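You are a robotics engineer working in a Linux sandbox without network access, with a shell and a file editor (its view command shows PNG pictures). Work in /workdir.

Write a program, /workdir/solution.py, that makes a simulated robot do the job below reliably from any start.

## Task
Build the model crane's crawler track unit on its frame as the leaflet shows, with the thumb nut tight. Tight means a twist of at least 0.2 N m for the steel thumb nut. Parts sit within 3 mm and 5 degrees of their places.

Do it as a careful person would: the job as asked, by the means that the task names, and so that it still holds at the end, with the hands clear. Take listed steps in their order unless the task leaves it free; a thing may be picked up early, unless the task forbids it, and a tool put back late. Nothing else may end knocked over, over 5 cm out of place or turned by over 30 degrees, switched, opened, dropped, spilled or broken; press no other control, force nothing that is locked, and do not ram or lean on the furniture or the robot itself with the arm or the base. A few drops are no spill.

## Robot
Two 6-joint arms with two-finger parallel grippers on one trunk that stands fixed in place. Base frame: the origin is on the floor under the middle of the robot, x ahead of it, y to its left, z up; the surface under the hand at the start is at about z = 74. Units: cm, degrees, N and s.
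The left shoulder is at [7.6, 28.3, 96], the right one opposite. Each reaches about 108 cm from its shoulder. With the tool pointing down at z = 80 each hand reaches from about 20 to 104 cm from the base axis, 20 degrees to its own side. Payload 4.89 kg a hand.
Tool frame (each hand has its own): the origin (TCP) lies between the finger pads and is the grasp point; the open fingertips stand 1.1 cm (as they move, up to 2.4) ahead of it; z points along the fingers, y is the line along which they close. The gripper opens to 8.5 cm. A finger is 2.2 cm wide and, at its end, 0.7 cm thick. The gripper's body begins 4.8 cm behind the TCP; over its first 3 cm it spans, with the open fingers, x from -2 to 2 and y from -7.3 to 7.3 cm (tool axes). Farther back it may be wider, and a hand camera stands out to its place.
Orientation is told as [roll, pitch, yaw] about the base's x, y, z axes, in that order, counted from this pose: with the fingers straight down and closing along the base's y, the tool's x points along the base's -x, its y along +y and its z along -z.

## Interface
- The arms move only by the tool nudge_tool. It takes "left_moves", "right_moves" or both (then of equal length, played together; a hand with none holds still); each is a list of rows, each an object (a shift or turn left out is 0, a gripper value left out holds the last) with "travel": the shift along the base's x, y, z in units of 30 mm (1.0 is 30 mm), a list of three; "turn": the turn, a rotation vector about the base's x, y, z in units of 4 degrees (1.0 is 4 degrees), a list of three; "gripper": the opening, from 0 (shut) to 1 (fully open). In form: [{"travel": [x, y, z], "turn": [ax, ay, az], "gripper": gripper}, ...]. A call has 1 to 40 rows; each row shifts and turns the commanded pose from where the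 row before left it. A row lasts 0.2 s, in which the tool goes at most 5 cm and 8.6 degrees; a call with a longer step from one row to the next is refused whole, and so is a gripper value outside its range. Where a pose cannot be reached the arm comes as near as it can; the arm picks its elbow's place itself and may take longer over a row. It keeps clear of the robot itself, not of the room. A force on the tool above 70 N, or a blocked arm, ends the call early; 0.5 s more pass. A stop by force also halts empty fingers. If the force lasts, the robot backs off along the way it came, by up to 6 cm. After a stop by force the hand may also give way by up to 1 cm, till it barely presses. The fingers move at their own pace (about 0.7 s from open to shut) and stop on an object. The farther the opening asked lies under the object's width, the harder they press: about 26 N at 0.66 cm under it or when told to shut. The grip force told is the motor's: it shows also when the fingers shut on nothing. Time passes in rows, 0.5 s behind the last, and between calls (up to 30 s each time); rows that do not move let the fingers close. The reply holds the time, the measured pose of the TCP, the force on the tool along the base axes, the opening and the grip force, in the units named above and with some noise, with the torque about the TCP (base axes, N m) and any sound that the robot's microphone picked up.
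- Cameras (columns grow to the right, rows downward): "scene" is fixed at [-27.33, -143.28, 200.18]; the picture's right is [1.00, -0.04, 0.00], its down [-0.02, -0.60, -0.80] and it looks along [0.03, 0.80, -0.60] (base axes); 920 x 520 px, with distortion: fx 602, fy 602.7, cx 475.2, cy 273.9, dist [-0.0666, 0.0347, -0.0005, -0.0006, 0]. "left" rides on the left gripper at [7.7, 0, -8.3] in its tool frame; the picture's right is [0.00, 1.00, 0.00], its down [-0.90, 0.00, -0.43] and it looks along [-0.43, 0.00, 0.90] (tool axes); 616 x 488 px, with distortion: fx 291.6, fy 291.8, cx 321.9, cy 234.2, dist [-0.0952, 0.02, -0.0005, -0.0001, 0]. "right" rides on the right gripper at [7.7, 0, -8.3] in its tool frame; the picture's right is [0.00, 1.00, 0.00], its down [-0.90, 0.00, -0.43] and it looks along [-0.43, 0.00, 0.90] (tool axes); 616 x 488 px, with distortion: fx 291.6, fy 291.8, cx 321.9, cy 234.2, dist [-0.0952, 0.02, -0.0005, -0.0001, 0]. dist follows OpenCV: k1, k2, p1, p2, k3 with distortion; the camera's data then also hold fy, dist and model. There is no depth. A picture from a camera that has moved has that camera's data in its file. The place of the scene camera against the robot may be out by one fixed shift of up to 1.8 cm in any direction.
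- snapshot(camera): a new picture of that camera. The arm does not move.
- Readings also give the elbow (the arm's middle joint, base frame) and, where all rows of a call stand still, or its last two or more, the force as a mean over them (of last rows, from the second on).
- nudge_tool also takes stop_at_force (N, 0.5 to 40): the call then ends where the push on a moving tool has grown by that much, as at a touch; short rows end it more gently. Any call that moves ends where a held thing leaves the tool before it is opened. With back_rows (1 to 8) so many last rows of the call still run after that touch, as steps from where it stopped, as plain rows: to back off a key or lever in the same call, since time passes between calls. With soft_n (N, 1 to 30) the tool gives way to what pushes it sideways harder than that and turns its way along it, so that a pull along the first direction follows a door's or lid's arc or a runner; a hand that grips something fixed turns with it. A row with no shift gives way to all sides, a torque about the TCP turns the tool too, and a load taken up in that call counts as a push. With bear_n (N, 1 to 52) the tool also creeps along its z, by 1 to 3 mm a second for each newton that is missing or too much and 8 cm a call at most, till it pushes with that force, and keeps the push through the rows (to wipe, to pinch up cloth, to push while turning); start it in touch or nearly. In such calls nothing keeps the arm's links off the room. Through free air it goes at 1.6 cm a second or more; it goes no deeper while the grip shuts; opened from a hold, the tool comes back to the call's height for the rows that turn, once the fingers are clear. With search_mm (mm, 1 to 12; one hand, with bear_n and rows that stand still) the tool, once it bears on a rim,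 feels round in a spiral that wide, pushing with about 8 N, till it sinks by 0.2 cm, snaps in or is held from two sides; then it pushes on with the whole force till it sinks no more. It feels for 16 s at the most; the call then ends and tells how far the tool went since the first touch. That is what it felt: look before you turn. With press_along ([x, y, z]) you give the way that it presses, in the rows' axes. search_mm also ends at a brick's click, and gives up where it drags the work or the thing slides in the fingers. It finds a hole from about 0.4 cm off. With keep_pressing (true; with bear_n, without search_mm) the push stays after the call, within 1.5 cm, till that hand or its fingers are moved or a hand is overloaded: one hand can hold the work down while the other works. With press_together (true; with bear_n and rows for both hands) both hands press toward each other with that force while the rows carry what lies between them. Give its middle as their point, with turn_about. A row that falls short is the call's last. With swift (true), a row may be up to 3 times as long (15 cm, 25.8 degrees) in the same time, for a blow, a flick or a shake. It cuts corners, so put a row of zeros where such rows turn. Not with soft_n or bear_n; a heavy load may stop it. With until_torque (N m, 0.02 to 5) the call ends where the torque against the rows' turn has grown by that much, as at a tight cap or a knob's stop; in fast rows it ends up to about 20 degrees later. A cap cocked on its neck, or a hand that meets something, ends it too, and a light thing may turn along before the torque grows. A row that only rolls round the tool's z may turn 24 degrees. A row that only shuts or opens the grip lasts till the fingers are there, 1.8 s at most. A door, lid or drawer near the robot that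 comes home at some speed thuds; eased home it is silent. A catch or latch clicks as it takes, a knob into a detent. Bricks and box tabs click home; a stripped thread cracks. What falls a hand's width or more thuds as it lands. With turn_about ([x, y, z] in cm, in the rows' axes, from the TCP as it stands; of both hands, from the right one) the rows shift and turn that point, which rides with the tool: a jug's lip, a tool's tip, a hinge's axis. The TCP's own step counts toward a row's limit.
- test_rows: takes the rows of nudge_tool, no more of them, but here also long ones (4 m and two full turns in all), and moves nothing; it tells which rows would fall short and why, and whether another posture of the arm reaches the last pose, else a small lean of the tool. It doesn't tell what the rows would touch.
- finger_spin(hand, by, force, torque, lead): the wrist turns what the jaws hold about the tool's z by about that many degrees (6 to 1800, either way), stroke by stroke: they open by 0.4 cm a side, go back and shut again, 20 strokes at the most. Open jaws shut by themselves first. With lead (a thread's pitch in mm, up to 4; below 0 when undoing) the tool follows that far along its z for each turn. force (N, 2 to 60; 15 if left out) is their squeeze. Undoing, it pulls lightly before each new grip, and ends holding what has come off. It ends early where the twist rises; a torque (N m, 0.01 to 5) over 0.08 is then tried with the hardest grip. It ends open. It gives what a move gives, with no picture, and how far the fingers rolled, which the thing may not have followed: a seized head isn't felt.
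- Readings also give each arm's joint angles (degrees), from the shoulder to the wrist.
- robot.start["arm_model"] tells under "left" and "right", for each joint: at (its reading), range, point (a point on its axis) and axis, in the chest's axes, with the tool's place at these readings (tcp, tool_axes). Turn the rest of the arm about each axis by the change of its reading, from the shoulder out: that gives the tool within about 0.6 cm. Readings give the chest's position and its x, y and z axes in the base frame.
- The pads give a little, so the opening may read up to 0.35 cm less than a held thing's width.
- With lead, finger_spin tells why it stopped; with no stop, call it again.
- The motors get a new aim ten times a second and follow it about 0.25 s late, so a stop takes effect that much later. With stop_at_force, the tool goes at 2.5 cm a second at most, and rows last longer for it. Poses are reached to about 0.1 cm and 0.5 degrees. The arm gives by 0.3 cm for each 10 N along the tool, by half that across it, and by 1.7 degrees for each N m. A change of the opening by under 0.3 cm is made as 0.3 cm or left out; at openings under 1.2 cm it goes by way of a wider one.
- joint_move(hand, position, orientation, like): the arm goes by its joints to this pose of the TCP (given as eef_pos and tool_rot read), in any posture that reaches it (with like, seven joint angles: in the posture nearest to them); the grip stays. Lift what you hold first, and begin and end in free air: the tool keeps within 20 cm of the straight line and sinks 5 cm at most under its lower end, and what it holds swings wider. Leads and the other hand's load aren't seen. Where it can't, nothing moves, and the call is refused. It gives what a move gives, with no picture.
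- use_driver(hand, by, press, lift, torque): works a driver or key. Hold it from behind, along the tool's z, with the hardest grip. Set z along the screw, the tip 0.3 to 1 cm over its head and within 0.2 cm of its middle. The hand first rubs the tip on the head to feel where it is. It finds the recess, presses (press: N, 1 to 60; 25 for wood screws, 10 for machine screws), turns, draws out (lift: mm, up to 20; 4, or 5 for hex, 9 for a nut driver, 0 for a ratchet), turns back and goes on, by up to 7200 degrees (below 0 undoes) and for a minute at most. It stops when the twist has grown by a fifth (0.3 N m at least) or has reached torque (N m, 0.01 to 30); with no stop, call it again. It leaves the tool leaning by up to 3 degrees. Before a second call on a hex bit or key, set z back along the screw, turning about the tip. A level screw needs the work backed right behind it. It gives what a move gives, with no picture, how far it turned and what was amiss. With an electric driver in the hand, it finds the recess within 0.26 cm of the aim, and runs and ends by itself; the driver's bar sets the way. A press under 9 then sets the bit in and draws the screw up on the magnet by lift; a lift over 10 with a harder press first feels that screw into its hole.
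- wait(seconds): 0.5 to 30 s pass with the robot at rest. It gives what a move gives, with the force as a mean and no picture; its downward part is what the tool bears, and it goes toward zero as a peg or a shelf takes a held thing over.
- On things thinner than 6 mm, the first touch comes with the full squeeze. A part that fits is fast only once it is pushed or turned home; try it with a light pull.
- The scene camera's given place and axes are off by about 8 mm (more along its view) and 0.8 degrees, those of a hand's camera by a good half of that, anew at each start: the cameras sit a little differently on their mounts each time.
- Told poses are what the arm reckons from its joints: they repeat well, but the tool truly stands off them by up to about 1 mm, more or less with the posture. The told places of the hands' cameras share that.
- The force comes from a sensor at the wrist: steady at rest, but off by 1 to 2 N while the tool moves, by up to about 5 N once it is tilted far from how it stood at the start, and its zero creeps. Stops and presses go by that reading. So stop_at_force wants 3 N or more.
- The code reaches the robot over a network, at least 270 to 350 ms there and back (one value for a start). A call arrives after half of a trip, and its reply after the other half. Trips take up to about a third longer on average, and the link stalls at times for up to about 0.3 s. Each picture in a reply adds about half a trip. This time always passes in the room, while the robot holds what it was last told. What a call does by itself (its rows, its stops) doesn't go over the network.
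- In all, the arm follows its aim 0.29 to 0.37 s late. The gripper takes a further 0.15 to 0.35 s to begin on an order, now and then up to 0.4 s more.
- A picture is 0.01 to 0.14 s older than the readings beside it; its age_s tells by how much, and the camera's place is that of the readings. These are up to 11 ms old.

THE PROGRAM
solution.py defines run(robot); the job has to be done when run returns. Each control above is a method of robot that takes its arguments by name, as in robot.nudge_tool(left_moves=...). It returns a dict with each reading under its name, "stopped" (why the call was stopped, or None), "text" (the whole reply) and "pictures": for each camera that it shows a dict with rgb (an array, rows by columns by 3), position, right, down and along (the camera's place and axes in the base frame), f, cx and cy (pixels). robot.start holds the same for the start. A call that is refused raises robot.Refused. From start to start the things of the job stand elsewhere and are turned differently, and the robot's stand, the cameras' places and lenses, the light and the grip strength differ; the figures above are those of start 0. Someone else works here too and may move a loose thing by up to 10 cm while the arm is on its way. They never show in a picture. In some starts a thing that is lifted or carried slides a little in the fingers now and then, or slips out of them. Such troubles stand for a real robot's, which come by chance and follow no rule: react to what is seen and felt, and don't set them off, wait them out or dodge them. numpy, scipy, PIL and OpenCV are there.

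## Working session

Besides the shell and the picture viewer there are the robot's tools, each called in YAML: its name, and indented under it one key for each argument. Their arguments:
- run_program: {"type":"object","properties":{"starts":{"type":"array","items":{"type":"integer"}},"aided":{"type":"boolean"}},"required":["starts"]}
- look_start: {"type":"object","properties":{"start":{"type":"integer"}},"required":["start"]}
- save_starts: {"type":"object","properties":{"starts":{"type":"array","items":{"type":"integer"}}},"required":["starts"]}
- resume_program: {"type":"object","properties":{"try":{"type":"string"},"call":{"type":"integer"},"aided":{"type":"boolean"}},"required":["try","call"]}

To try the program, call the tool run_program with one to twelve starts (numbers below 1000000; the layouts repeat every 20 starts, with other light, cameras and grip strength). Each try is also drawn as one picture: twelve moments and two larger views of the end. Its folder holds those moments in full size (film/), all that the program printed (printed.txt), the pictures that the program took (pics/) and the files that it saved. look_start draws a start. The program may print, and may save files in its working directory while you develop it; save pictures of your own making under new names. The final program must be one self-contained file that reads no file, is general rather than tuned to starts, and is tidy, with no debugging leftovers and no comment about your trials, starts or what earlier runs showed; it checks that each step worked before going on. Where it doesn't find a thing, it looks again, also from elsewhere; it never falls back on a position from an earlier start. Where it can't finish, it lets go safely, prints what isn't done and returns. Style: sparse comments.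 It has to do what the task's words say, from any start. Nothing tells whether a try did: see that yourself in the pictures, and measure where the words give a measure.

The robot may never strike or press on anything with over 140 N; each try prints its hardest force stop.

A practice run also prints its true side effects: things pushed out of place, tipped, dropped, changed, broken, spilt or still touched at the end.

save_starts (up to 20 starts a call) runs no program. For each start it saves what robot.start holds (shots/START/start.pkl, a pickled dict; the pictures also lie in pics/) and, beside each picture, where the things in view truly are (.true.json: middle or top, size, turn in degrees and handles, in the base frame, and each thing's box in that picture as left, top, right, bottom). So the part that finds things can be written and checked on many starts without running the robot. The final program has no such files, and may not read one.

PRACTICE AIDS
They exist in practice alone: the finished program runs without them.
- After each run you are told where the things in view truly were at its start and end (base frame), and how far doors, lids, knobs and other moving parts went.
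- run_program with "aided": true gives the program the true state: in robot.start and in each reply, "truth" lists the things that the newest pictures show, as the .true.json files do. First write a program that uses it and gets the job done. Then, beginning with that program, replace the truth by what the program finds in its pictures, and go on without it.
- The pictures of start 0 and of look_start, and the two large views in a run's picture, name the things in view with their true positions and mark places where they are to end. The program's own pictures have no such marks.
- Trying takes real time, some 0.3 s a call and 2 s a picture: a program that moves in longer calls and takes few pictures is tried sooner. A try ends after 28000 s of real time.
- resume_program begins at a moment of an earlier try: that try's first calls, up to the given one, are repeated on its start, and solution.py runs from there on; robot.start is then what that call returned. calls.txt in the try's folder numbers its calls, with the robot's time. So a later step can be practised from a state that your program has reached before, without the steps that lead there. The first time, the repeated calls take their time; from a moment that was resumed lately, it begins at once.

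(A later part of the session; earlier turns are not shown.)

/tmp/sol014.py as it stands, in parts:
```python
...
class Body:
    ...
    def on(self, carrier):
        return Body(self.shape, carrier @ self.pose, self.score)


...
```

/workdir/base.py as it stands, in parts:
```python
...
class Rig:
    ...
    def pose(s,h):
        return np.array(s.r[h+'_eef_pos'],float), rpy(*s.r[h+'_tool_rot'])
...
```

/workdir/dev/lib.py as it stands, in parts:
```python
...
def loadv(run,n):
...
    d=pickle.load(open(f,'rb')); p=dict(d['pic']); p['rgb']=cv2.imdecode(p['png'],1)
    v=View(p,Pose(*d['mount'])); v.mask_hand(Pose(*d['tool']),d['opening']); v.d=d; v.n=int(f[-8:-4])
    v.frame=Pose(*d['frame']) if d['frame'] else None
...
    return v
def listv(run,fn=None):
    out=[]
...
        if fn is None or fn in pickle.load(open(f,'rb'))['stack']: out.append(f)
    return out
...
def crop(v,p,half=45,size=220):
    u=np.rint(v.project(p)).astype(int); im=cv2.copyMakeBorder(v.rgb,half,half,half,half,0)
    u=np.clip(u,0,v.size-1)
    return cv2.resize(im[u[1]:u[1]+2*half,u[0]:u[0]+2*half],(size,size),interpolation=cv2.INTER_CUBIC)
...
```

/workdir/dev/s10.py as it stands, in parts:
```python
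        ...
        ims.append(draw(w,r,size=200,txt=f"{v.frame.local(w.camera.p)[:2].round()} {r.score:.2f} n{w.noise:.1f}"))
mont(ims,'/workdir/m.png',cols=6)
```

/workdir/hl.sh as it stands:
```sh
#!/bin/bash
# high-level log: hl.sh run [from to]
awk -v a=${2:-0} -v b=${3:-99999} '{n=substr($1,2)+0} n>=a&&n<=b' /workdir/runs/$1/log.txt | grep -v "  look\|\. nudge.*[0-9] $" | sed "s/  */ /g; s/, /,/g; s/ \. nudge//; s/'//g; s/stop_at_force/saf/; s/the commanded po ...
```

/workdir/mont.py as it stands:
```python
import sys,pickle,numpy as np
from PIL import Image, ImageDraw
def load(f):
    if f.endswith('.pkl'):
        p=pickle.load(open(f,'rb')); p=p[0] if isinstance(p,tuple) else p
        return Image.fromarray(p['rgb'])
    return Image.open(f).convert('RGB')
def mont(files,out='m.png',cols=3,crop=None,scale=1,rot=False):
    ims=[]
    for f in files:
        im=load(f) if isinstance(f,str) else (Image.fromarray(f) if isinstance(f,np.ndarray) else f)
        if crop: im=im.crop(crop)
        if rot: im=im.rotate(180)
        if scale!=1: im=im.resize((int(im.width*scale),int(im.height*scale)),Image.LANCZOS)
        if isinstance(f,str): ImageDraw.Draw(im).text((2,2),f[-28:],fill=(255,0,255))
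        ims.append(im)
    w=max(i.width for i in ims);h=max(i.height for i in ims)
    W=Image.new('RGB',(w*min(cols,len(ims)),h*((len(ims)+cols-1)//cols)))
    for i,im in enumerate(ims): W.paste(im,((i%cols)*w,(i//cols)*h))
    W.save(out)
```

run_program:
  starts: [26,27,28,30,31,32,33,34,35,36,39]

```text
start 26: the program ran to its end; ended at 719 s after 260 calls; force stops 0; side effects: none; picture: runs/017_start26/film.png
truly, at the start (base frame, cm): drive sprocket middle [52.4, 25.2, 75.8], turned -12.0 degrees; idler wheel middle [70.5, 15.0, 76.2], turned -16.0 degrees; road wheel middle [69.6, 25.7, 76.2], turned -78.0 degrees; road wheel middle [54.7, 11.5, 76.2], turned -169.0 degrees; crawler track middle [73.0, 1.5, 76.2], turned -90.0 degrees; guard plate middle [67.0, -15.3, 76.4], turned 0.0 degrees; steel thumb nut middle [54.7, 2.1, 76.0], turned 52.0 degrees; teal club t-shirt middle [75.1, 43.1, 77.8], its own corners (two of the hem, then the upper outer ends) [[66.9, 44.4, 74.2], [76.1, 45.8, 74.1], [77.0, 33.1, 74.1], [69.5, 50.7, 74.1]], the middle of its top edge [84.1, 37.2, 74.1], 16% lying open; track frame middle [62.5, 1.5, 77.5], turned -90.0 degrees; track kit board middle [66.0, 1.5, 75.0], turned -90.0 degrees
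truly, at the end (base frame, cm): drive sprocket middle [62.6, 7.8, 76.8], turned -91.0 degrees; idler wheel middle [62.5, -4.8, 76.8], turned -30.0 degrees; road wheel middle [62.0, 3.6, 76.8], turned -140.0 degrees; road wheel middle [62.0, -0.6, 76.8], turned 120.0 degrees; crawler track middle [62.5, 1.5, 76.8], turned -91.0 degrees; guard plate middle [63.0, 1.5, 78.2], turned -91.0 degrees; steel thumb nut middle [63.6, 1.5, 79.3], turned 34.0 degrees; folded club t-shirt middle [44.0, -66.3, 77.1], turned -89.0 degrees; folded club t-shirt middle [44.8, -65.8, 75.0], turned -91.0 degrees; teal club t-shirt middle [75.1, 43.1, 77.8], its own corners (two of the hem, then the upper outer ends) [[66.9, 44.4, 74.2], [76.1, 45.8, 74.1], [77.0, 33.1, 74.1], [69.5, 50.7, 74.1]], the middle of its top edge [84.1, 37.2, 74.1], 16% lying open; teal club t-shirt middle [75.4, -45.7, 77.5], its own corners (two of the hem, then the upper outer ends) [[78.0, -50.0, 74.1], [74.3, -46.0, 74.1], [77.9, -34.7, 74.1], [78.8, -42.7, 74.1]], the middle of its top edge [77.3, -43.3, 80.6], 16% lying open
The track unit is built and the thumb nut is tight.

start 27: the program ran to its end; ended at 717 s after 241 calls; force stops 0; side effects: none; picture: runs/017_start27/film.png
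truly, at the start (base frame, cm): drive sprocket middle [60.6, -18.2, 76.2], turned 178.0 degrees; idler wheel middle [72.0, 12.0, 76.2], turned -90.0 degrees; road wheel middle [59.5, 13.9, 76.2], turned -46.0 degrees; road wheel middle [76.2, 18.6, 76.2], turned 77.0 degrees; crawler track middle [78.0, -3.5, 76.2], turned -90.0 degrees; guard plate middle [72.0, -20.3, 76.4], turned 0.0 degrees; steel thumb nut middle [60.8, -9.3, 76.0], turned -47.0 degrees; track frame middle [67.5, -3.5, 77.5], turned -90.0 degrees; teal club t-shirt middle [80.1, 38.2, 77.8], its own corners (two of the hem, then the upper outer ends) [[71.9, 39.5, 74.2], [81.1, 40.9, 74.1], [82.0, 28.2, 74.1], [74.5, 45.7, 74.1]], the middle of its top edge [89.1, 32.2, 74.1], 16% lying open; teal club t-shirt middle [80.4, -50.6, 77.5], its own corners (two of the hem, then the upper outer ends) [[83.1, -54.9, 74.1], [79.3, -51.0, 74.1], [82.9, -39.6, 74.1], [83.8, -47.7, 74.1]], the middle of its top edge [82.3, -48.3, 80.6], 16% lying open; track kit board middle [71.0, -3.5, 75.0], turned -90.0 degrees
truly, at the end (base frame, cm): drive sprocket middle [67.5, 2.8, 76.8], turned -90.0 degrees; idler wheel middle [67.5, -9.8, 76.8], turned -110.0 degrees; road wheel middle [67.0, -1.4, 76.8], turned -100.0 degrees; road wheel middle [67.0, -5.6, 76.8], turned 180.0 degrees; crawler track middle [67.5, -3.6, 76.8], turned -91.0 degrees; guard plate middle [68.0, -3.5, 78.2], turned -90.0 degrees; steel thumb nut middle [68.6, -3.5, 79.3], turned -79.0 degrees; folded club t-shirt middle [49.0, -71.3, 77.1], turned -89.0 degrees; folded club t-shirt middle [49.9, -70.8, 75.0], turned -91.0 degrees
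The track unit is built and the thumb nut is tight.

start 28: the program ran to its end; ended at 832 s after 322 calls; force stops 0; side effects: none; picture: runs/017_start28/film.png
truly, at the start (base frame, cm): drive sprocket middle [52.5, -9.9, 75.8], turned -64.0 degrees; idler wheel middle [62.7, 4.9, 76.2], turned 138.0 degrees; road wheel middle [74.2, 15.0, 76.2], turned 109.0 degrees; road wheel middle [61.8, 14.0, 76.2], turned 81.0 degrees; crawler track middle [75.9, -5.5, 76.2], turned -80.0 degrees; guard plate middle [67.0, -25.3, 76.4], turned 0.0 degrees; steel thumb nut middle [56.2, 0.6, 76.0], turned -58.0 degrees; teal club t-shirt middle [75.1, 33.1, 77.8], its own corners (two of the hem, then the upper outer ends) [[66.9, 34.4, 74.2], [76.1, 35.8, 74.1], [77.0, 23.1, 74.1], [69.5, 40.7, 74.1]], the middle of its top edge [84.1, 27.2, 74.1], 16% lying open; track frame middle [62.5, -8.5, 77.5], turned -90.0 degrees; track kit board middle [66.0, -8.5, 75.0], turned -90.0 degrees; track leaflet middle [92.1, -10.6, 87.3], turned -91.0 degrees
truly, at the end (base frame, cm): drive sprocket middle [62.5, -2.1, 76.8], turned 0.0 degrees; idler wheel middle [62.5, -14.7, 76.8], turned 118.0 degrees; road wheel middle [62.0, -10.5, 76.8], turned 30.0 degrees; road wheel middle [62.0, -6.3, 76.8], turned 29.0 degrees; crawler track middle [62.5, -8.4, 76.8], turned -90.0 degrees; guard plate middle [63.0, -8.4, 78.2], turned -91.0 degrees; steel thumb nut middle [63.6, -8.5, 79.3], turned -94.0 degrees; folded club t-shirt middle [44.0, -76.3, 77.1], turned -89.0 degrees; folded club t-shirt middle [44.8, -75.8, 75.0], turned -91.0 degrees; teal club t-shirt middle [75.1, 33.1, 77.8], its own corners (two of the hem, then the upper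 outer ends) [[66.9, 34.4, 74.2], [76.1, 35.8, 74.1], [77.0, 23.1, 74.1], [69.5, 40.7, 74.1]], the middle of its top edge [84.1, 27.2, 74.1], 16% lying open; teal club t-shirt middle [75.4, -55.7, 77.5], its own corners (two of the hem, then the upper outer ends) [[78.0, -60.0, 74.1], [74.3, -56.0, 74.1], [77.9, -44.7, 74.1], [78.8, -52.7, 74.1]], the middle of its top edge [77.3, -53.3, 80.6], 16% lying open
The track unit is built and the thumb nut is tight.

start 30: the program ran to its end; ended at 1939 s after 640 calls; force stops 0; side effects: none; picture: runs/017_start30/film.png
truly, at the start (base frame, cm): drive sprocket middle [47.6, 7.6, 75.9], turned -172.0 degrees; idler wheel middle [68.4, 18.8, 76.2], turned 12.0 degrees; road wheel middle [49.0, 26.3, 76.2], turned 10.0 degrees; road wheel middle [48.8, 20.9, 76.2], turned -91.0 degrees; crawler track middle [66.3, 3.0, 76.2], turned 89.0 degrees; guard plate middle [62.0, -15.3, 76.4], turned 0.0 degrees; steel thumb nut middle [47.5, -21.9, 75.1], turned -157.0 degrees; teal club t-shirt middle [70.1, 43.1, 77.8], its own corners (two of the hem, then the upper outer ends) [[61.9, 44.4, 74.2], [71.1, 45.8, 74.1], [72.0, 33.1, 74.1], [64.5, 50.7, 74.1]], the middle of its top edge [79.1, 37.2, 74.1], 16% lying open; track frame middle [57.5, 1.5, 77.5], turned -90.0 degrees; track kit board middle [61.0, 1.5, 75.0], turned -90.0 degrees; track leaflet middle [87.1, 4.2, 87.3], turned -92.0 degrees; teal club t-shirt middle [70.4, -45.7, 77.5], its own corners (two of the hem, then the upper outer ends) [[73.0, -50.0, 74.1], [69.3, -46.0, 74.1], [72.9, -34.7, 74.1], [73.8, -42.7, 74.1]], the middle of its top edge [72.3, -43.3, 80.6], 16% lying open
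truly, at the end (base frame, cm): drive sprocket middle [57.5, 7.9, 76.8], turned 90.0 degrees; idler wheel middle [57.5, -4.8, 76.8], turned -15.0 degrees; road wheel middle [57.0, 3.7, 76.8], turned -31.0 degrees; road wheel middle [57.0, -0.5, 76.8], turned -160.0 degrees; crawler track middle [57.5, 1.6, 76.8], turned 90.0 degrees; guard plate middle [58.0, 1.6, 78.2], turned -90.0 degrees; steel thumb nut middle [58.6, 1.6, 79.3], turned 39.0 degrees; folded club t-shirt middle [39.0, -66.3, 77.1], turned -89.0 degrees; folded club t-shirt middle [39.8, -65.8, 75.0], turned -91.0 degrees; teal club t-shirt middle [70.1, 43.1, 77.8], its own corners (two of the hem, then the upper outer ends) [[61.9, 44.4, 74.2], [71.1, 45.8, 74.1], [72.0, 33.1, 74.1], [64.5, 50.7, 74.1]], the middle of its top edge [79.1, 37.2, 74.1], 16% lying open; teal club t-shirt middle [70.4, -45.7, 77.5], its own corners (two of the hem, then the upper outer ends) [[73.0, -50.0, 74.1], [69.3, -46.0, 74.1], [72.9, -34.7, 74.1], [73.8, -42.7, 74.1]], the middle of its top edge [72.3, -43.3, 80.6], 16% lying open
Stopped: repeated attempts failed.
Not done: tighten the thumb nut.

start 31: the program ran to its end; ended at 809 s after 280 calls; force stops 0; side effects: none; picture: runs/017_start31/film.png
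truly, at the start (base frame, cm): drive sprocket middle [51.9, 23.3, 75.6], turned 25.0 degrees; idler wheel middle [76.4, 26.9, 76.2], turned 108.0 degrees; road wheel middle [52.4, 31.3, 75.6], turned -161.0 degrees; road wheel middle [59.9, 31.7, 76.2], turned 35.0 degrees; crawler track middle [73.0, 6.5, 76.2], turned -90.0 degrees; guard plate middle [67.0, -10.3, 76.4], turned 0.0 degrees; steel thumb nut middle [53.7, 7.6, 76.0], turned 118.0 degrees; track frame middle [62.5, 6.5, 77.5], turned -90.0 degrees; track kit board middle [66.0, 6.5, 75.0], turned -90.0 degrees; teal club t-shirt middle [75.1, 48.1, 77.8], its own corners (two of the hem, then the upper outer ends) [[66.9, 49.4, 74.2], [76.1, 50.8, 74.1], [77.0, 38.1, 74.1], [69.5, 55.7, 74.1]], the middle of its top edge [84.1, 42.2, 74.1], 16% lying open; track leaflet middle [91.1, 6.7, 87.3], turned -91.0 degrees
truly, at the end (base frame, cm): drive sprocket middle [62.5, 12.9, 76.8], turned -1.0 degrees; idler wheel middle [62.4, 0.3, 76.8], turned 83.0 degrees; road wheel middle [62.0, 8.7, 76.8], turned 130.0 degrees; road wheel middle [62.0, 4.5, 76.8], turned -51.0 degrees; crawler track middle [62.4, 6.6, 76.8], turned -90.0 degrees; guard plate middle [63.0, 6.6, 78.2], turned -90.0 degrees; steel thumb nut middle [63.6, 6.5, 79.3], turned 96.0 degrees; folded club t-shirt middle [44.0, -61.3, 77.1], turned -89.0 degrees; folded club t-shirt middle [44.8, -60.8, 75.0], turned -91.0 degrees; teal club t-shirt middle [75.1, 48.1, 77.8], its own corners (two of the hem, then the upper outer ends) [[66.9, 49.4, 74.2], [76.1, 50.8, 74.1], [77.0, 38.1, 74.1], [69.5, 55.7, 74.1]], the middle of its top edge [84.1, 42.2, 74.1], 16% lying open; teal club t-shirt middle [75.4, -40.7, 77.5], its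 own corners (two of the hem, then the upper outer ends) [[78.0, -45.0, 74.1], [74.3, -41.0, 74.1], [77.9, -29.7, 74.1], [78.8, -37.7, 74.1]], the middle of its top edge [77.3, -38.3, 80.6], 16% lying open
The track unit is built and the thumb nut is tight.

start 32: the program ran to its end; ended at 863 s after 312 calls; force stops 0; side effects: none; picture: runs/017_start32/film.png
truly, at the start (base frame, cm): drive sprocket middle [54.6, 11.0, 76.2], turned 144.0 degrees; idler wheel middle [73.2, 15.8, 76.2], turned 61.0 degrees; road wheel middle [52.4, 19.6, 75.6], turned -131.0 degrees; road wheel middle [64.5, 22.4, 76.2], turned 37.0 degrees; crawler track middle [73.0, -3.5, 76.2], turned -90.0 degrees; guard plate middle [67.0, -20.3, 76.4], turned 0.0 degrees; steel thumb nut middle [57.0, -22.1, 76.0], turned 167.0 degrees; teal club t-shirt middle [75.1, 38.1, 77.8], its own corners (two of the hem, then the upper outer ends) [[66.9, 39.4, 74.2], [76.1, 40.8, 74.1], [77.0, 28.1, 74.1], [69.5, 45.7, 74.1]], the middle of its top edge [84.1, 32.2, 74.1], 16% lying open; track frame middle [62.5, -3.5, 77.5], turned -90.0 degrees; track kit board middle [66.0, -3.5, 75.0], turned -90.0 degrees; teal club t-shirt middle [75.4, -50.7, 77.5], its own corners (two of the hem, then the upper outer ends) [[78.0, -55.0, 74.1], [74.3, -51.0, 74.1], [77.9, -39.7, 74.1], [78.8, -47.7, 74.1]], the middle of its top edge [77.3, -48.3, 80.6], 16% lying open; track leaflet middle [92.3, -6.0, 87.3], turned -91.0 degrees
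truly, at the end (base frame, cm): drive sprocket middle [62.6, 2.8, 76.8], turned 89.0 degrees; idler wheel middle [62.5, -9.8, 76.8], turned 34.0 degrees; road wheel middle [62.1, -1.4, 76.8], turned 149.0 degrees; road wheel middle [62.0, -5.6, 76.8], turned -41.0 degrees; crawler track middle [62.6, -3.5, 76.8], turned -90.0 degrees; guard plate middle [63.0, -3.5, 78.2], turned -91.0 degrees; steel thumb nut middle [63.6, -3.5, 79.3], turned 116.0 degrees; folded club t-shirt middle [44.0, -71.3, 77.1], turned -89.0 degrees; folded club t-shirt middle [44.8, -70.8, 75.0], turned -91.0 degrees; teal club t-shirt middle [75.1, 38.1, 77.8], its own corners (two of the hem, then the upper outer ends) [[66.9, 39.4, 74.2], [76.1, 40.8, 74.1], [77.0, 28.1, 74.1], [69.5, 45.7, 74.1]], the middle of its top edge [84.1, 32.2, 74.1], 16% lying open; teal club t-shirt middle [75.4, -50.7, 77.5], its own corners (two of the hem, then the upper outer ends) [[78.0, -55.0, 74.1], [74.3, -51.0, 74.1], [77.9, -39.7, 74.1], [78.8, -47.7, 74.1]], the middle of its top edge [77.3, -48.3, 80.6], 16% lying open
The track unit is built and the thumb nut is tight.

start 33: the program ran to its end; ended at 707 s after 244 calls; force stops 0; side effects: none; picture: runs/017_start33/film.png
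truly, at the start (base frame, cm): drive sprocket middle [57.3, -15.0, 75.7], turned -33.0 degrees; idler wheel middle [81.6, 6.6, 76.2], turned 170.0 degrees; road wheel middle [63.0, 17.3, 76.2], turned -25.0 degrees; road wheel middle [64.7, 7.3, 76.2], turned -135.0 degrees; crawler track middle [78.0, -8.5, 76.2], turned -90.0 degrees; guard plate middle [72.0, -25.3, 76.4], turned 0.0 degrees; steel thumb nut middle [61.6, -0.8, 76.0], turned -13.0 degrees; teal club t-shirt middle [80.1, 33.2, 77.8], its own corners (two of the hem, then the upper outer ends) [[71.9, 34.5, 74.2], [81.1, 35.9, 74.1], [82.0, 23.2, 74.1], [74.5, 40.7, 74.1]], the middle of its top edge [89.1, 27.2, 74.1], 16% lying open; track frame middle [67.5, -8.5, 77.5], turned -90.0 degrees; track kit board middle [71.0, -8.5, 75.0], turned -90.0 degrees; teal club t-shirt middle [80.4, -55.6, 77.5], its own corners (two of the hem, then the upper outer ends) [[83.1, -59.9, 74.1], [79.3, -56.0, 74.1], [82.9, -44.6, 74.1], [83.8, -52.7, 74.1]], the middle of its top edge [82.3, -53.3, 80.6], 16% lying open; track leaflet middle [96.2, -6.3, 87.3], turned -92.0 degrees
truly, at the end (base frame, cm): drive sprocket middle [67.6, -2.1, 76.8], turned 0.0 degrees; idler wheel middle [67.5, -14.7, 76.8], turned 154.0 degrees; road wheel middle [67.0, -6.3, 76.8], turned -80.0 degrees; road wheel middle [67.0, -10.5, 76.8], turned -100.0 degrees; crawler track middle [67.6, -8.4, 76.8], turned -91.0 degrees; guard plate middle [68.0, -8.4, 78.2], turned -91.0 degrees; steel thumb nut middle [68.6, -8.4, 79.3], turned -17.0 degrees; folded club t-shirt middle [49.0, -76.3, 77.1], turned -89.0 degrees; folded club t-shirt middle [49.9, -75.8, 75.0], turned -91.0 degrees
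The track unit is built and the thumb nut is tight.

start 34: the program ran to its end; ended at 714 s after 248 calls; force stops 0; side effects: none; picture: runs/017_start34/film.png
truly, at the start (base frame, cm): drive sprocket middle [64.7, 18.0, 76.2], turned -177.0 degrees; idler wheel middle [79.9, 15.9, 76.2], turned -115.0 degrees; road wheel middle [73.1, 23.7, 76.2], turned 83.0 degrees; road wheel middle [66.3, 12.3, 76.2], turned -173.0 degrees; crawler track middle [83.0, 1.5, 76.2], turned -90.0 degrees; guard plate middle [77.0, -15.3, 76.4], turned 0.0 degrees; steel thumb nut middle [66.8, -22.6, 76.0], turned 28.0 degrees; teal club t-shirt middle [85.1, 43.1, 77.8], its own corners (two of the hem, then the upper outer ends) [[76.9, 44.4, 74.2], [86.1, 45.8, 74.1], [87.0, 33.1, 74.1], [79.5, 50.7, 74.1]], the middle of its top edge [94.1, 37.2, 74.1], 16% lying open; teal club t-shirt middle [85.4, -45.7, 77.5], its own corners (two of the hem, then the upper outer ends) [[88.0, -50.0, 74.1], [84.3, -46.0, 74.1], [87.9, -34.7, 74.1], [88.8, -42.7, 74.1]], the middle of its top edge [87.3, -43.3, 80.6], 16% lying open; track frame middle [72.5, 1.5, 77.5], turned -90.0 degrees; track kit board middle [76.0, 1.5, 75.0], turned -90.0 degrees; track leaflet middle [101.9, -6.2, 87.3], turned -90.0 degrees
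truly, at the end (base frame, cm): drive sprocket middle [72.6, 7.8, 76.8], turned 180.0 degrees; idler wheel middle [72.4, -4.9, 76.8], turned -136.0 degrees; road wheel middle [72.0, -0.6, 76.8], turned -1.0 degrees; road wheel middle [72.0, 3.6, 76.8], turned 130.0 degrees; crawler track middle [72.5, 1.5, 76.8], turned -90.0 degrees; guard plate middle [73.0, 1.4, 78.2], turned -91.0 degrees; steel thumb nut middle [73.6, 1.4, 79.3], turned 21.0 degrees; folded club t-shirt middle [54.0, -66.3, 77.1], turned -89.0 degrees; folded club t-shirt middle [54.8, -65.8, 75.0], turned -91.0 degrees
The track unit is built and the thumb nut is tight.

start 35: the program ran to its end; ended at 829 s after 330 calls; force stops 0; side effects: none; picture: runs/017_start35/film.png
truly, at the start (base frame, cm): drive sprocket middle [64.2, 34.1, 76.2], turned -173.0 degrees; idler wheel middle [78.5, 31.8, 76.2], turned -165.0 degrees; road wheel middle [57.5, 4.9, 75.7], turned -161.0 degrees; road wheel middle [57.4, 25.0, 75.7], turned -172.0 degrees; crawler track middle [78.0, 11.5, 76.2], turned -90.0 degrees; guard plate middle [72.0, -5.3, 76.4], turned 0.0 degrees; steel thumb nut middle [59.4, -3.6, 76.0], turned 26.0 degrees; teal club t-shirt middle [80.1, 53.1, 77.8], its own corners (two of the hem, then the upper outer ends) [[71.9, 54.4, 74.2], [81.1, 55.8, 74.1], [82.0, 43.1, 74.1], [74.5, 60.7, 74.1]], the middle of its top edge [89.1, 47.2, 74.1], 16% lying open; track frame middle [67.5, 11.5, 77.5], turned -90.0 degrees; track kit board middle [71.0, 11.5, 75.0], turned -90.0 degrees
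truly, at the end (base frame, cm): drive sprocket middle [67.6, 17.8, 76.8], turned 90.0 degrees; idler wheel middle [67.4, 5.2, 76.8], turned 169.0 degrees; road wheel middle [67.0, 13.6, 76.8], turned -26.0 degrees; road wheel middle [67.0, 9.4, 76.8], turned 99.0 degrees; crawler track middle [67.6, 11.5, 76.8], turned -91.0 degrees; guard plate middle [68.0, 11.5, 78.2], turned -91.0 degrees; steel thumb nut middle [68.6, 11.5, 79.3], turned 14.0 degrees; folded club t-shirt middle [49.0, -56.3, 77.1], turned -89.0 degrees; folded club t-shirt middle [49.8, -55.8, 75.0], turned -91.0 degrees
The track unit is built and the thumb nut is tight.

start 36: the program ran to its end; ended at 786 s after 290 calls; force stops 0; side effects: none; picture: runs/017_start36/film.png
truly, at the start (base frame, cm): drive sprocket middle [50.1, -6.3, 76.2], turned -158.0 degrees; idler wheel middle [68.3, 15.6, 76.2], turned 81.0 degrees; road wheel middle [55.8, 14.3, 76.2], turned 107.0 degrees; road wheel middle [67.5, 21.7, 76.2], turned -58.0 degrees; crawler track middle [68.0, -3.5, 76.2], turned -90.0 degrees; guard plate middle [62.0, -20.3, 76.4], turned 0.0 degrees; steel thumb nut middle [50.6, -16.7, 76.0], turned 15.0 degrees; track frame middle [57.5, -3.5, 77.5], turned -90.0 degrees; track kit board middle [61.0, -3.5, 75.0], turned -90.0 degrees; teal club t-shirt middle [70.1, 38.1, 77.8], its own corners (two of the hem, then the upper outer ends) [[61.9, 39.4, 74.2], [71.1, 40.8, 74.1], [72.0, 28.1, 74.1], [64.5, 45.7, 74.1]], the middle of its top edge [79.1, 32.2, 74.1], 16% lying open; teal club t-shirt middle [70.4, -50.7, 77.5], its own corners (two of the hem, then the upper outer ends) [[73.0, -55.0, 74.1], [69.3, -51.0, 74.1], [72.9, -39.7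, 74.1], [73.8, -47.7, 74.1]], the middle of its top edge [72.3, -48.3, 80.6], 16% lying open; track leaflet middle [86.5, -2.0, 87.3], turned -87.0 degrees
truly, at the end (base frame, cm): drive sprocket middle [57.5, 2.8, 76.8], turned 180.0 degrees; idler wheel middle [57.5, -9.8, 76.8], turned 55.0 degrees; road wheel middle [57.0, -5.6, 76.8], turned 39.0 degrees; road wheel middle [57.0, -1.4, 76.8], turned -120.0 degrees; crawler track middle [57.4, -3.6, 76.8], turned -91.0 degrees; guard plate middle [58.0, -3.5, 78.2], turned -91.0 degrees; steel thumb nut middle [58.6, -3.5, 79.3], turned -5.0 degrees; folded club t-shirt middle [39.0, -71.3, 77.1], turned -89.0 degrees; folded club t-shirt middle [39.8, -70.8, 75.0], turned -91.0 degrees; teal club t-shirt middle [70.1, 38.1, 77.8], its own corners (two of the hem, then the upper outer ends) [[61.9, 39.4, 74.2], [71.1, 40.8, 74.1], [72.0, 28.1, 74.1], [64.5, 45.7, 74.1]], the middle of its top edge [79.1, 32.2, 74.1], 16% lying open; teal club t-shirt middle [70.4, -50.7, 77.5], its own corners (two of the hem, then the upper outer ends) [[73.0, -55.0, 74.1], [69.3, -51.0, 74.1], [72.9, -39.7, 74.1], [73.8, -47.7, 74.1]], the middle of its top edge [72.3, -48.3, 80.6], 16% lying open
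The track unit is built and the thumb nut is tight.

start 39: the program ran to its end; ended at 864 s after 325 calls; force stops 0; side effects: none; picture: runs/017_start39/film.png
truly, at the start (base frame, cm): drive sprocket middle [50.3, 21.3, 76.2], turned -15.0 degrees; idler wheel middle [63.0, 25.5, 76.2], turned 135.0 degrees; road wheel middle [56.4, 25.2, 76.2], turned 82.0 degrees; road wheel middle [52.7, 31.8, 76.2], turned -156.0 degrees; crawler track middle [68.0, 6.5, 76.2], turned -90.0 degrees; guard plate middle [62.0, -10.3, 76.4], turned 0.0 degrees; steel thumb nut middle [47.4, -18.5, 75.0], turned -4.0 degrees; teal club t-shirt middle [70.1, 48.1, 77.8], its own corners (two of the hem, then the upper outer ends) [[61.9, 49.4, 74.2], [71.1, 50.8, 74.1], [72.0, 38.1, 74.1], [64.5, 55.7, 74.1]], the middle of its top edge [79.1, 42.2, 74.1], 16% lying open; track frame middle [57.5, 6.5, 77.5], turned -90.0 degrees; track kit board middle [61.0, 6.5, 75.0], turned -90.0 degrees; track leaflet middle [84.9, 13.0, 87.3], turned -90.0 degrees; teal club t-shirt middle [70.4, -40.7, 77.5], its own corners (two of the hem, then the upper outer ends) [[73.0, -45.0, 74.1], [69.3, -41.0, 74.1], [72.9, -29.7, 74.1], [73.8, -37.7, 74.1]], the middle of its top edge [72.3, -38.3, 80.6], 16% lying open
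truly, at the end (base frame, cm): drive sprocket middle [57.5, 12.8, 76.8], turned -90.0 degrees; idler wheel middle [57.4, 0.3, 76.8], turned 110.0 degrees; road wheel middle [57.0, 4.4, 76.8], turned -1.0 degrees; road wheel middle [57.0, 8.6, 76.8], turned 139.0 degrees; crawler track middle [57.5, 6.5, 76.8], turned -90.0 degrees; guard plate middle [58.0, 6.5, 78.2], turned -90.0 degrees; folded club t-shirt middle [39.0, -61.3, 77.1], turned -89.0 degrees; folded club t-shirt middle [39.8, -60.8, 75.0], turned -91.0 degrees; teal club t-shirt middle [70.1, 48.1, 77.8], its own corners (two of the hem, then the upper outer ends) [[61.9, 49.4, 74.2], [71.1, 50.8, 74.1], [72.0, 38.1, 74.1], [64.5, 55.7, 74.1]], the middle of its top edge [79.1, 42.2, 74.1], 16% lying open; teal club t-shirt middle [70.4, -40.7, 77.5], its own corners (two of the hem, then the upper outer ends) [[73.0, -45.0, 74.1], [69.3, -41.0, 74.1], [72.9, -29.7, 74.1], [73.8, -37.7, 74.1]], the middle of its top edge [72.3, -38.3, 80.6], 16% lying open
The track unit is built and the thumb nut is tight.
```

```bash
cd /workdir; python3 chk.py 017 | cut -c1-420; grep -m1 -B16 "] wring" runs/017_start30/log.txt | cut -c1-250
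```

```text
017_start26 S:V@74 I R r T Gw N  0.47 0.35 0.19 0.05 T 0.03 ~.28 ~.32 ~.33 | [260 719] cpu 29.43194
017_start27 S:V@74 I R r T G Nw  0.51 0.37 0.24 0.06 T 0.06 ~.52 ~.49 | [241 716] cpu 32.85192
017_start28 S:V@75 I Rw r T Gw N  0.48 0.38 0.24 0.04 T -0.0 ~.22 ~.22 ~.24 ~.29 ~.30 ~.22 ~.21 ~.23 | [322 832] cpu 81.87233
017_start30 S:V@75 I R r T:D@154 T:?V@205 G:D@218 G:?V@267 N:DL@279 N:?V@333 N:L@354 N  -0.0 ~.01 -0.1 ~.00 -0.0 ~.02 0.07 ~.00 -0.2 ~.04 0.08 ~.00 -0.2 0.14 ~.00 -0.0 -0.0 ~.00 0.15 ~.02 -0.2 -0.1 ~.02 -0.1 ~.01 0.17 ~.02 -0.1 ~.01 0.08 ~.00 -0.1 -0.1 ~.01 -0.0 ~.02 | [640 1939] cpu 100.230
017_start31 S:V@74 I R r T:p@146 T:?V@197 G Nw  0.46 0.39 0.24 0.07 T 0.07 ~.48 ~.40 | [280 809] cpu 50.81827
017_start32 S:V@75 I R r T Gw N:p@195 N:????Vw@271  0.48 0.40 0.27 0.03 T 0.03 ~.34 ~.31 | [312 863] cpu 59.42215
017_start33 S:V@72 I R rw T Gw N  0.43 0.25 0.18 0.01 T 0.01 ~.45 ~.45 | [244 707] cpu 37.64871
017_start34 S:V@75 I R rw T G Nw  0.43 0.33 0.19 0.08 T 0.07 ~.39 ~.31 | [248 714] cpu 31.47909
017_start35 S:V@76 I R:L@115 R r T G N  0.46 0.31 0.19 0.02 T 0.00 ~.25 ~.25 ~.27 ~.28 ~.27 ~.26 ~.27 ~.30 | [330 829] cpu 37.06927
017_start36 S:V@76 I:?V@126 R r T G Nw  0.45 0.36 0.22 0.04 T 0.03 ~.28 ~.34 ~.32 | [290 786] cpu 46.22791
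017_start39 S:Vw@75 I R r T G N:L@204 N  0.48 0.34 0.22 0.09 T 0.03 ~.31 ~.29 ~.28 ~.27 ~.26 ~.25 ~.32 ~.27 | [325 864] cpu 30.38849
[377 849]   . nudge l {'stop_at_force': 6} [58.7, 1.55, 81.49] [-0.2, 0.0, 22.0] F [0.5, 0.0, 0.0] M [0.04, 0.11, 0.02] w 3.88 0.1 
[378 851]   . nudge l  [58.58, 1.65, 81.51] [-0.2, 0.0, 22.0] F [0.6, 0.5, -0.1] M [-0.03, 0.14, 0.01] w 3.91 0.1 
[379 883]   . finge l {'hand': 'left', 'by': 520, 'lead': 1.0, 'torque': 0.12} [58.6, 1.62, 81.56] [0.2, 0.0, -138.1] F [0.1, -0.2, 0.0] M [0.07, 0.04, 0.01] w 3.84 0.1 ['fingers rolled: 520.0', 'strokes: 4']
[380 883]   look l
[380 883]    refine nut_height thumb nut [1.071 0.084 3.34 ] n=[-0.1 -0.3] yaw=-180.0 s=0.56
[380 883] nut_height  -> -0.010 
[381 889]   . nudge l  [58.6, 1.61, 81.3] [0.0, 0.1, 22.1] F [0.4, 0.2, 0.0] M [0.0, 0.12, 0.0] w 3.84 0.0 
[382 891]   . nudge l  [58.6, 1.61, 81.3] [0.0, 0.1, 22.1] F [0.5, 0.0, 0.0] M [0.01, 0.12, -0.01] w 2.58 23.1 
[383 893]   . nudge l  [58.59, 1.61, 81.31] [0.0, 0.1, -18.0] F [0.2, 0.3, -0.2] M [0.03, 0.09, 0.01] w 2.58 22.6 
[384 894]   . nudge l  [58.59, 1.6, 81.3] [0.0, 0.1, -22.9] F [0.2, -0.3, 0.3] M [0.09, 0.08, 0.0] w 2.58 23.0 
[385 895]   . nudge l  [58.58, 1.6, 81.3] [0.0, 0.1, -27.9] F [0.6, -0.1, -0.1] M [0.05, 0.11, -0.01] w 2.58 23.0 
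[386 896]   . nudge l  [58.58, 1.6, 81.3] [0.0, 0.1, -32.9] F [0.1, -0.7, 0.8] M [0.16, 0.05, 0.01] w 2.58 22.9 
[387 897]   . nudge l  [58.58, 1.6, 81.3] [0.0, 0.1, -37.8] F [0.7, -0.1, 0.5] M [0.08, 0.14, -0.01] w 2.58 22.7 
[388 898]   . nudge l  [58.58, 1.6, 81.3] [0.1, 0.1, -42.9] F [0.3, -0.2, 0.3] M [0.07, 0.06, 0.01] w 2.58 22.5 
[389 899]   . nudge l  [58.58, 1.6, 81.3] [0.1, 0.1, -48.0] F [0.5, -0.3, 0.0] M [0.1, 0.1, 0.0] w 2.58 22.4 
[390 901]   . nudge l  [58.58, 1.6, 81.3] [0.1, 0.1, -48.0] F [0.7, -0.4, 0.0] M [0.09, 0.13, 0.0] w 3.88 0.0 
[390 901] wring  -> 0.010 
```

```bash
cd /workdir && ./hl.sh 017_start30 267 378 | cut -c1-230; cat dev/lib.py | head -70
```

```text
[267 599] refine inspect guard plate [0.51 0.09 2.26] n=[-1. 0.2] yaw=-0.1 s=0.89
[267 599] inspect -> None 
[267 599] attempt (step5) -> None cpu15
[271 606] locate (nut [ 47.61 -21.91 74.88] n=[-36.7 -2.6] yaw=10.7 s=0.72) -> nut [ 47.56 -21.88 75.00] n=[-34.7 -3.3] yaw=58.5 s=0.89 
[271 606] plan_pick -> ([ 46.81 -22.24 77.11] n=[-3.3 13.4] yaw=13.6,3.75) 
[273 610] refine pick nut [-10.01 -23.37 -0.96] n=[-34.7 -2.7] yaw=57.7 s=0.96
[277 618] pick -> True 
[278 618] refine measure_held nut [-10.01 -23.43 -0.25] n=[-34.7 -3.2] yaw=58.5 s=0.90
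[278 618] HELD nut [-0.65 0. 2.27] n=[-33. 0.5] yaw=72.5 s=0.89 => nut [-0.59 -0.01 2.31] n=[-32.9 0. ] yaw=73.3 s=0.90 False
[278 618] insert (step6) -> False 
[278 618] plan_lay_down -> [ 51.85 -20.07 78.30] n=[-27.6 -17.9] yaw=-147.1 
[279 621] r [47.78,-21.97,81.02] [4.8,-10.0,16.2] F [-0.8,-1.1,0.9] M [0.13,-0.13,0.04] w 0.0 18.8 [stopped in row 7 (right hand): the held thing left the tool; 
[279 621] carry -> False 
[279 621] lay_down -> None 
[279 621] attempt (step6) -> None 
[287 637] locate (nut [ 48.67 -21.52 76.99] n=[-37.8 -15.1] yaw=92.2 s=0.90) -> None 
[306 673] find_parts -> ((nut [ 43.49 -20.11 74.57] n=[-6.3 -2.6] yaw=-139.3 s=0.61),(nut [48.90 5.66 76.22 ] n=[44.8 0. ] yaw=-44.6 s=0.36,nut [49.20 -1.25 76.55] n=[-55.6 -7.3] yaw=60.4 s=0.35)) cpu12
[315 706] locate (nut [ 43.49 -20.11 74.57] n=[-6.3 -2.6] yaw=-139.3 s=0.61) -> nut [ 43.39 -20.08 74.69] n=[0. 0.] yaw=176.0 s=0.63 cpu3
[315 706] plan_pick -> ([ 43.39 -20.08 76.64] n=[0. 0.] yaw=-34.0,3.75) 
[317 713] refine pick nut [-14.19 -21.59 -1.28 ] n=[-0. 0.] yaw=176.0 s=0.71
[320 720] pick -> True 
[321 720] refine measure_held nut [-13.95 -21.58 -0.58] n=[ 3.7 -2.4] yaw=175.8 s=0.54
[321 720] refine measure_held nut [-13.80 -21.48 -0.90] n=[ 5.4 -3.6] yaw=175.5 s=0.69
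[321 720] refine measure_held nut [-12.93 -20.86 -1.92] n=[-15.4 10.9] yaw=176.4 s=0.67
[321 720] refine measure_held nut [-13.80 -21.48 -0.9 ] n=[ 5.4 -3.7] yaw=175.4 s=0.69
[321 720] HELD nut [-0.02 0. 2.06] n=[-0.2 0.3] yaw=-150.0 s=0.63 => nut [-0.35 0.00 2.54] n=[6.4 0.2] yaw=-150.5 s=0.69 True
[321 720] plan_seat -> [1.1 0. 3.35] n=[ 0. -0.] yaw=170.0 
[322 726] carry -> True 
[323 726] refine measure_held nut [ 1.15 -0.15 5.54] n=[0.2 0.1] yaw=171.1 s=0.59
[323 726] refine measure_held nut [ 1.12 -0.18 5.59] n=[0.1 0.2] yaw=171.4 s=0.59
[323 726] refine measure_held nut [ 1.12 -0.18 5.59] n=[0.1 0.2] yaw=171.3 s=0.59
[323 726] refine measure_held nut [ 1.11 -0.18 5.60] n=[0.1 0.3] yaw=171.5 s=0.58
[323 726] HELD nut [-0.35 0.00 2.54] n=[6.4 0.2] yaw=-150.5 s=0.69 => nut [-0.32 0.00 2.50] n=[6.2 0.4] yaw=-149.4 s=0.59 True
[326 734] r {saf: 6} [58.26,1.11,82.49] [-0.2,-6.1,40.3] F [-0.2,-0.7,1.7] M [0.14,-0.05,0.08] w 2.52 22.9 ["stopped in row 14 (right hand): the force on the tool changed by as much as was asked; 
[327 735] r {saf: 6} [58.23,1.11,82.49] [-0.2,-6.1,40.3] F [-0.6,-0.6,1.9] M [0.07,-0.03,0.06] w 2.52 22.9 ["stopped in row 5 (right hand): the force on the tool changed by as much as was asked; 
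[327 735] insert (step6) -> True 
[333 746] refine inspect nut [ 1.21 -0.14 4.12] n=[-0.4 -0.5] yaw=170.0 s=0.24
[333 746] inspect -> None 
[333 746] attempt (step6) -> None cpu20
[343 771] locate (nut [58.68 1.48 80.03] n=[0.2 0.1] yaw=170.1 s=0.59) -> nut [58.66 1.30 79.79] n=[ -1.5 -40.9] yaw=16.9 s=0.56 cpu5
[343 771] plan_pick -> ([58.54 0.27 81.81] n=[-4. 10.5] yaw=87.0,3.75) 
[345 779] refine pick nut [ 1.03 -0.37 3.81] n=[ 1.9 -40.9] yaw=21.5 s=0.51
[348 786] pick -> True 
[349 786] refine measure_held nut [ 1.00 -0.36 4.51] n=[ 3.8 -40.9] yaw=24.6 s=0.44
[349 786] refine measure_held nut [ 0.98 -0.16 5.25] n=[ -0.3 -40.2] yaw=18.0 s=0.63
[349 786] refine measure_held nut [ 0.97 -0.17 5.24 ] n=[ 0. -40.1] yaw=18.6 s=0.61
[349 786] refine measure_held nut [ 0.95 -0.08 5.45] n=[ 0. -41.4] yaw=18.0 s=0.56
[349 786] HELD nut [0.62 0. 2.18] n=[33.2 3.2] yaw=110.8 s=0.56 => nut [0.90 0.03 1.55 ] n=[32.4 1.2] yaw=107.3 s=0.63 False
[349 786] insert (step6) -> False 
[349 786] plan_lay_down -> [64.43 1.57 77.88] n=[-32. -4.8] yaw=11.0 
[350 792] carry -> True 
[351 795] l {saf: 6} [64.5,1.59,77.99] [1.2,-34.3,-10.9] F [1.4,1.5,-1.0] M [-0.22,0.09,-0.16] w 2.58 23.0 ["stopped in row 12 (left hand): the force on the tool changed by as much as was asked; 
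[352 797] l {saf: 6} [64.49,1.59,77.99] [1.2,-34.3,-10.9] F [1.8,1.5,-0.8] M [-0.24,0.09,-0.16] w 2.58 22.9 ["stopped in row 4 (left hand): the force on the tool changed by as much as was asked; 
[354 801] lay_down -> None 
[354 801] attempt (step6) -> None cpu6
[358 807] locate (nut [64.62 1.63 76.19] n=[0.1 0.2] yaw=99.8 s=0.63) -> nut [65.23 1.56 76.05] n=[-0.1 0. ] yaw=150.1 s=0.71 
[358 807] plan_pick -> ([65.23 1.56 78.01] n=[-0.1 0. ] yaw=30.1,3.75) 
[360 812] refine pick nut [ 7.68 -0.07 0.06] n=[-0.1 -0. ] yaw=150.2 s=0.74
[363 819] pick -> True 
[364 819] refine measure_held nut [ 7.67 -0.04 0.89] n=[-2.8 -1.8] yaw=150.2 s=0.71
[364 819] refine measure_held nut [ 7.91 -0.19 0.40] n=[5.1 3. ] yaw=150.4 s=0.61
[364 819] refine measure_held nut [ 7.91 -0.19 0.40] n=[5.2 3. ] yaw=150.3 s=0.61
[364 819] refine measure_held nut [ 7.91 -0.19 0.41] n=[5.1 2.9] yaw=149.9 s=0.59
[364 819] HELD nut [-0.00 0. 1.95] n=[0.1 0.2] yaw=120.0 s=0.71 => nut [0.02 0.06 1.84] n=[-3.1 0.1] yaw=119.9 s=0.71 True
[364 819] plan_seat -> [1.1 0. 3.35] n=[-0. 0.] yaw=160.0 
[365 823] carry -> True 
[366 823] refine measure_held nut [1.04 0.03 5.43] n=[1. 0.5] yaw=160.2 s=0.68
[366 823] refine measure_held nut [ 1.26 -0.17 4.84] n=[7.5 6.1] yaw=159.7 s=0.59
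[366 823] refine measure_held nut [1.00 0.06 5.51] n=[0.9 0.4] yaw=160.3 s=0.67
[366 823] refine measure_held nut [1.00 0.06 5.50] n=[1. 0.5] yaw=160.2 s=0.68
[366 823] HELD nut [0.02 0.06 1.84] n=[-3.1 0.1] yaw=119.9 s=0.71 => nut [0.09 0.07 1.76] n=[-2. 0.] yaw=120.1 s=0.68 True
[368 830] l {saf: 6} [58.69,1.47,81.32] [0.0,1.8,-39.5] F [0.2,-0.3,0.7] M [0.07,0.05,0.02] w 2.52 23.0 ["stopped in row 17 (left hand): the force on the tool changed by as much as was asked; 
[369 831] l {saf: 6} [58.7,1.47,81.32] [0.0,1.8,-39.5] F [0.2,-0.5,1.2] M [0.1,0.07,0.02] w 2.52 23.3 ["stopped in row 5 (left hand): the force on the tool changed by as much as was asked; 
[369 831] insert (step6) -> True 
[375 842] refine inspect nut [ 1.09 -0.02 3.41 ] n=[-0.9 -0.1] yaw=159.6 s=0.74
[375 842] inspect -> None 
[375 842] attempt (step6) -> None cpu3
import glob,pickle,sys,time,json
sys.path.insert(0,'/workdir')
from mont import mont
for _f in sorted(glob.glob('/workdir/src/*.py')): exec(compile(open(_f).read(),_f,'exec'))
np.set_printoptions(precision=3,suppress=True,linewidth=170)
def draw(v,bodies,scale=3,pad=15,full=False,txt=None,size=None,mask=True):
    if isinstance(bodies,Body): bodies=[bodies]
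    uv=np.vstack([v.project(b.pose(b.shape.edges(b.pose.local(v.camera.p))[0])) for b in bodies]) if bodies else np.zeros((1,2))
    H,W=v.rgb.shape[:2]
    lo=np.clip(uv.min(0)-pad,0,[W-2,H-2]).astype(int); hi=np.clip(uv.max(0)+pad,lo+2,[W,H]).astype(int)
    if full: lo=np.array([0,0]);hi=np.array([W,H])
    if size: scale=size/max(hi-lo)
    rgb=v.rgb.copy()
    if mask: rgb[cv2.morphologyEx(v.free,cv2.MORPH_GRADIENT,np.ones((2,2)))>0]=(0,255,255)
    im=cv2.resize(rgb[lo[1]:hi[1],lo[0]:hi[0]],None,fx=scale,fy=scale,interpolation=cv2.INTER_CUBIC)
    for p in (uv-lo+0.5)*scale-0.5: cv2.circle(im,(int(round(p[0]*16)),int(round(p[1]*16))),12,(255,0,255),-1,cv2.LINE_AA,4)
    if txt: cv2.putText(im,txt,(2,12),0,0.42,(0,0,255),1,cv2.LINE_AA)
    return im
SH={s.name:s for s in (SPROCKET,IDLER,ROAD_WHEEL,TRACK,GUARD,NUT)}; SH['steel thumb nut']=NUT
def loadv(run,n):
    f=glob.glob(f'/workdir/runs/{run}/v{n:04d}.pkl')[0] if isinstance(n,int) else n
    d=pickle.load(open(f,'rb')); p=dict(d['pic']); p['rgb']=cv2.imdecode(p['png'],1)
    v=View(p,Pose(*d['mount'])); v.mask_hand(Pose(*d['tool']),d['opening']); v.d=d; v.n=int(f[-8:-4])
    v.frame=Pose(*d['frame']) if d['frame'] else None
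    v.loose=[Body(SH[a],Pose(*b)) for a,b in d['loose']]; v.held=d.get('held') and Body(SH[d['held'][0]],Pose(*d['held'][1])); v.fitted=[Body(SH[a],(v.frame if 'held' in d else Pose())@Pose(*b)) for a,b in d['fitted']]
    return v
def listv(run,fn=None):
    out=[]
    for f in sorted(glob.glob(f'/workdir/runs/{run}/v*.pkl')):
        if fn is None or fn in pickle.load(open(f,'rb'))['stack']: out.append(f)
    return out
RUNS7=[f'007_start{n}' for n in (1,2,3,4,8,9,10,15,17,18,19,29)]
def tbody(t,frame):
    sh=SH[t['name']]; c=np.array(t['centre']); q=frame.local(c)
    b=Body(sh,Pose(c,rot(EY*t['tilt']*(1 if q[0]>5 else -1))@rot(UP*(t['yaw']+(90 if sh.is_long else 0))))); b.t=t
    return b
def truth(run,frame):
    return [tbody(t,frame) for t in pickle.load(open(f'/workdir/runs/{run}/truth.pkl','rb')) if t['name'] in SH]
import re
def closes(run):
    out=[]
    for l in open(f'/workdir/runs/{run}/log.txt'):
        if 'CLOSE' in l:
            vs=[loadv(run,int(n)) for n in re.findall(r'view(\d+)',l)]
            p=np.array(re.search(r'CLOSE [a-z ]+\[([^\]]*)\]',l).group(1).split(),float)
            out.append((min(truth(run,vs[0].frame),key=lambda b:np.linalg.norm(b.pose.p-p)),vs))
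    return out
def crop(v,p,half=45,size=220):
    u=np.rint(v.project(p)).astype(int); im=cv2.copyMakeBorder(v.rgb,half,half,half,half,0)
    u=np.clip(u,0,v.size-1)
    return cv2.resize(im[u[1]:u[1]+2*half,u[0]:u[0]+2*half],(size,size),interpolation=cv2.INTER_CUBIC)
class FakeRobot:
    start=pickle.load(open('/workdir/shots/0/start.pkl','rb'))
def builder(v):
    b=Builder(FakeRobot()); b.arm=[a for a in b.arms if a.side==v.d['side']][0]; b.arm.frame=v.frame; b.loose=list(v.loose)
    b.fitted={k:x.on(v.frame.inverse()) for k,x in zip(STEPS,v.fitted)}; b.held=v.held
    return b
def surveys(run):
    fs=listv(run,'survey'); return [[loadv(run,f) for f in fs[k:k+9]] for k in range(0,len(fs),9)]
def bs(b,fr): return f"{b.shape.name[:5]} {fr.local(b.pose.p).round(1)} t{b.pose.tilt:.0f} s{b.score:.2f}".replace('  ',' ')
```

```bash
cd /workdir/dev && cat > u1.py <<'EOF'
from lib import *
run='017_start30'
ims=[]
for f in listv(run):
    n=int(f[-8:-4])
    if 268<=n<=278 or 307<=n<=380:
        v=loadv(run,f)
        p=v.held.on(v.tool).pose.p if v.held else np.array([47.56,-21.88,75] if n<300 else [43.39,-20.08,74.69] if n<321 else [65.23,1.56,76.05] if 354<n<364 else [58.6,1.5,79.6])
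        im=crop(v,p,55,200); cv2.putText(im,str(n),(2,14),0,0.5,(255,0,0),1); ims.append(im)
print(len(ims))
while len(ims)%6: ims.append(ims[0]*0)
cv2.imwrite('/workdir/m.png',np.vstack([np.hstack(ims[i:i+6]) for i in range(0,len(ims),6)])[...,::-1])
EOF
python3 u1.py
```

```text
27
```

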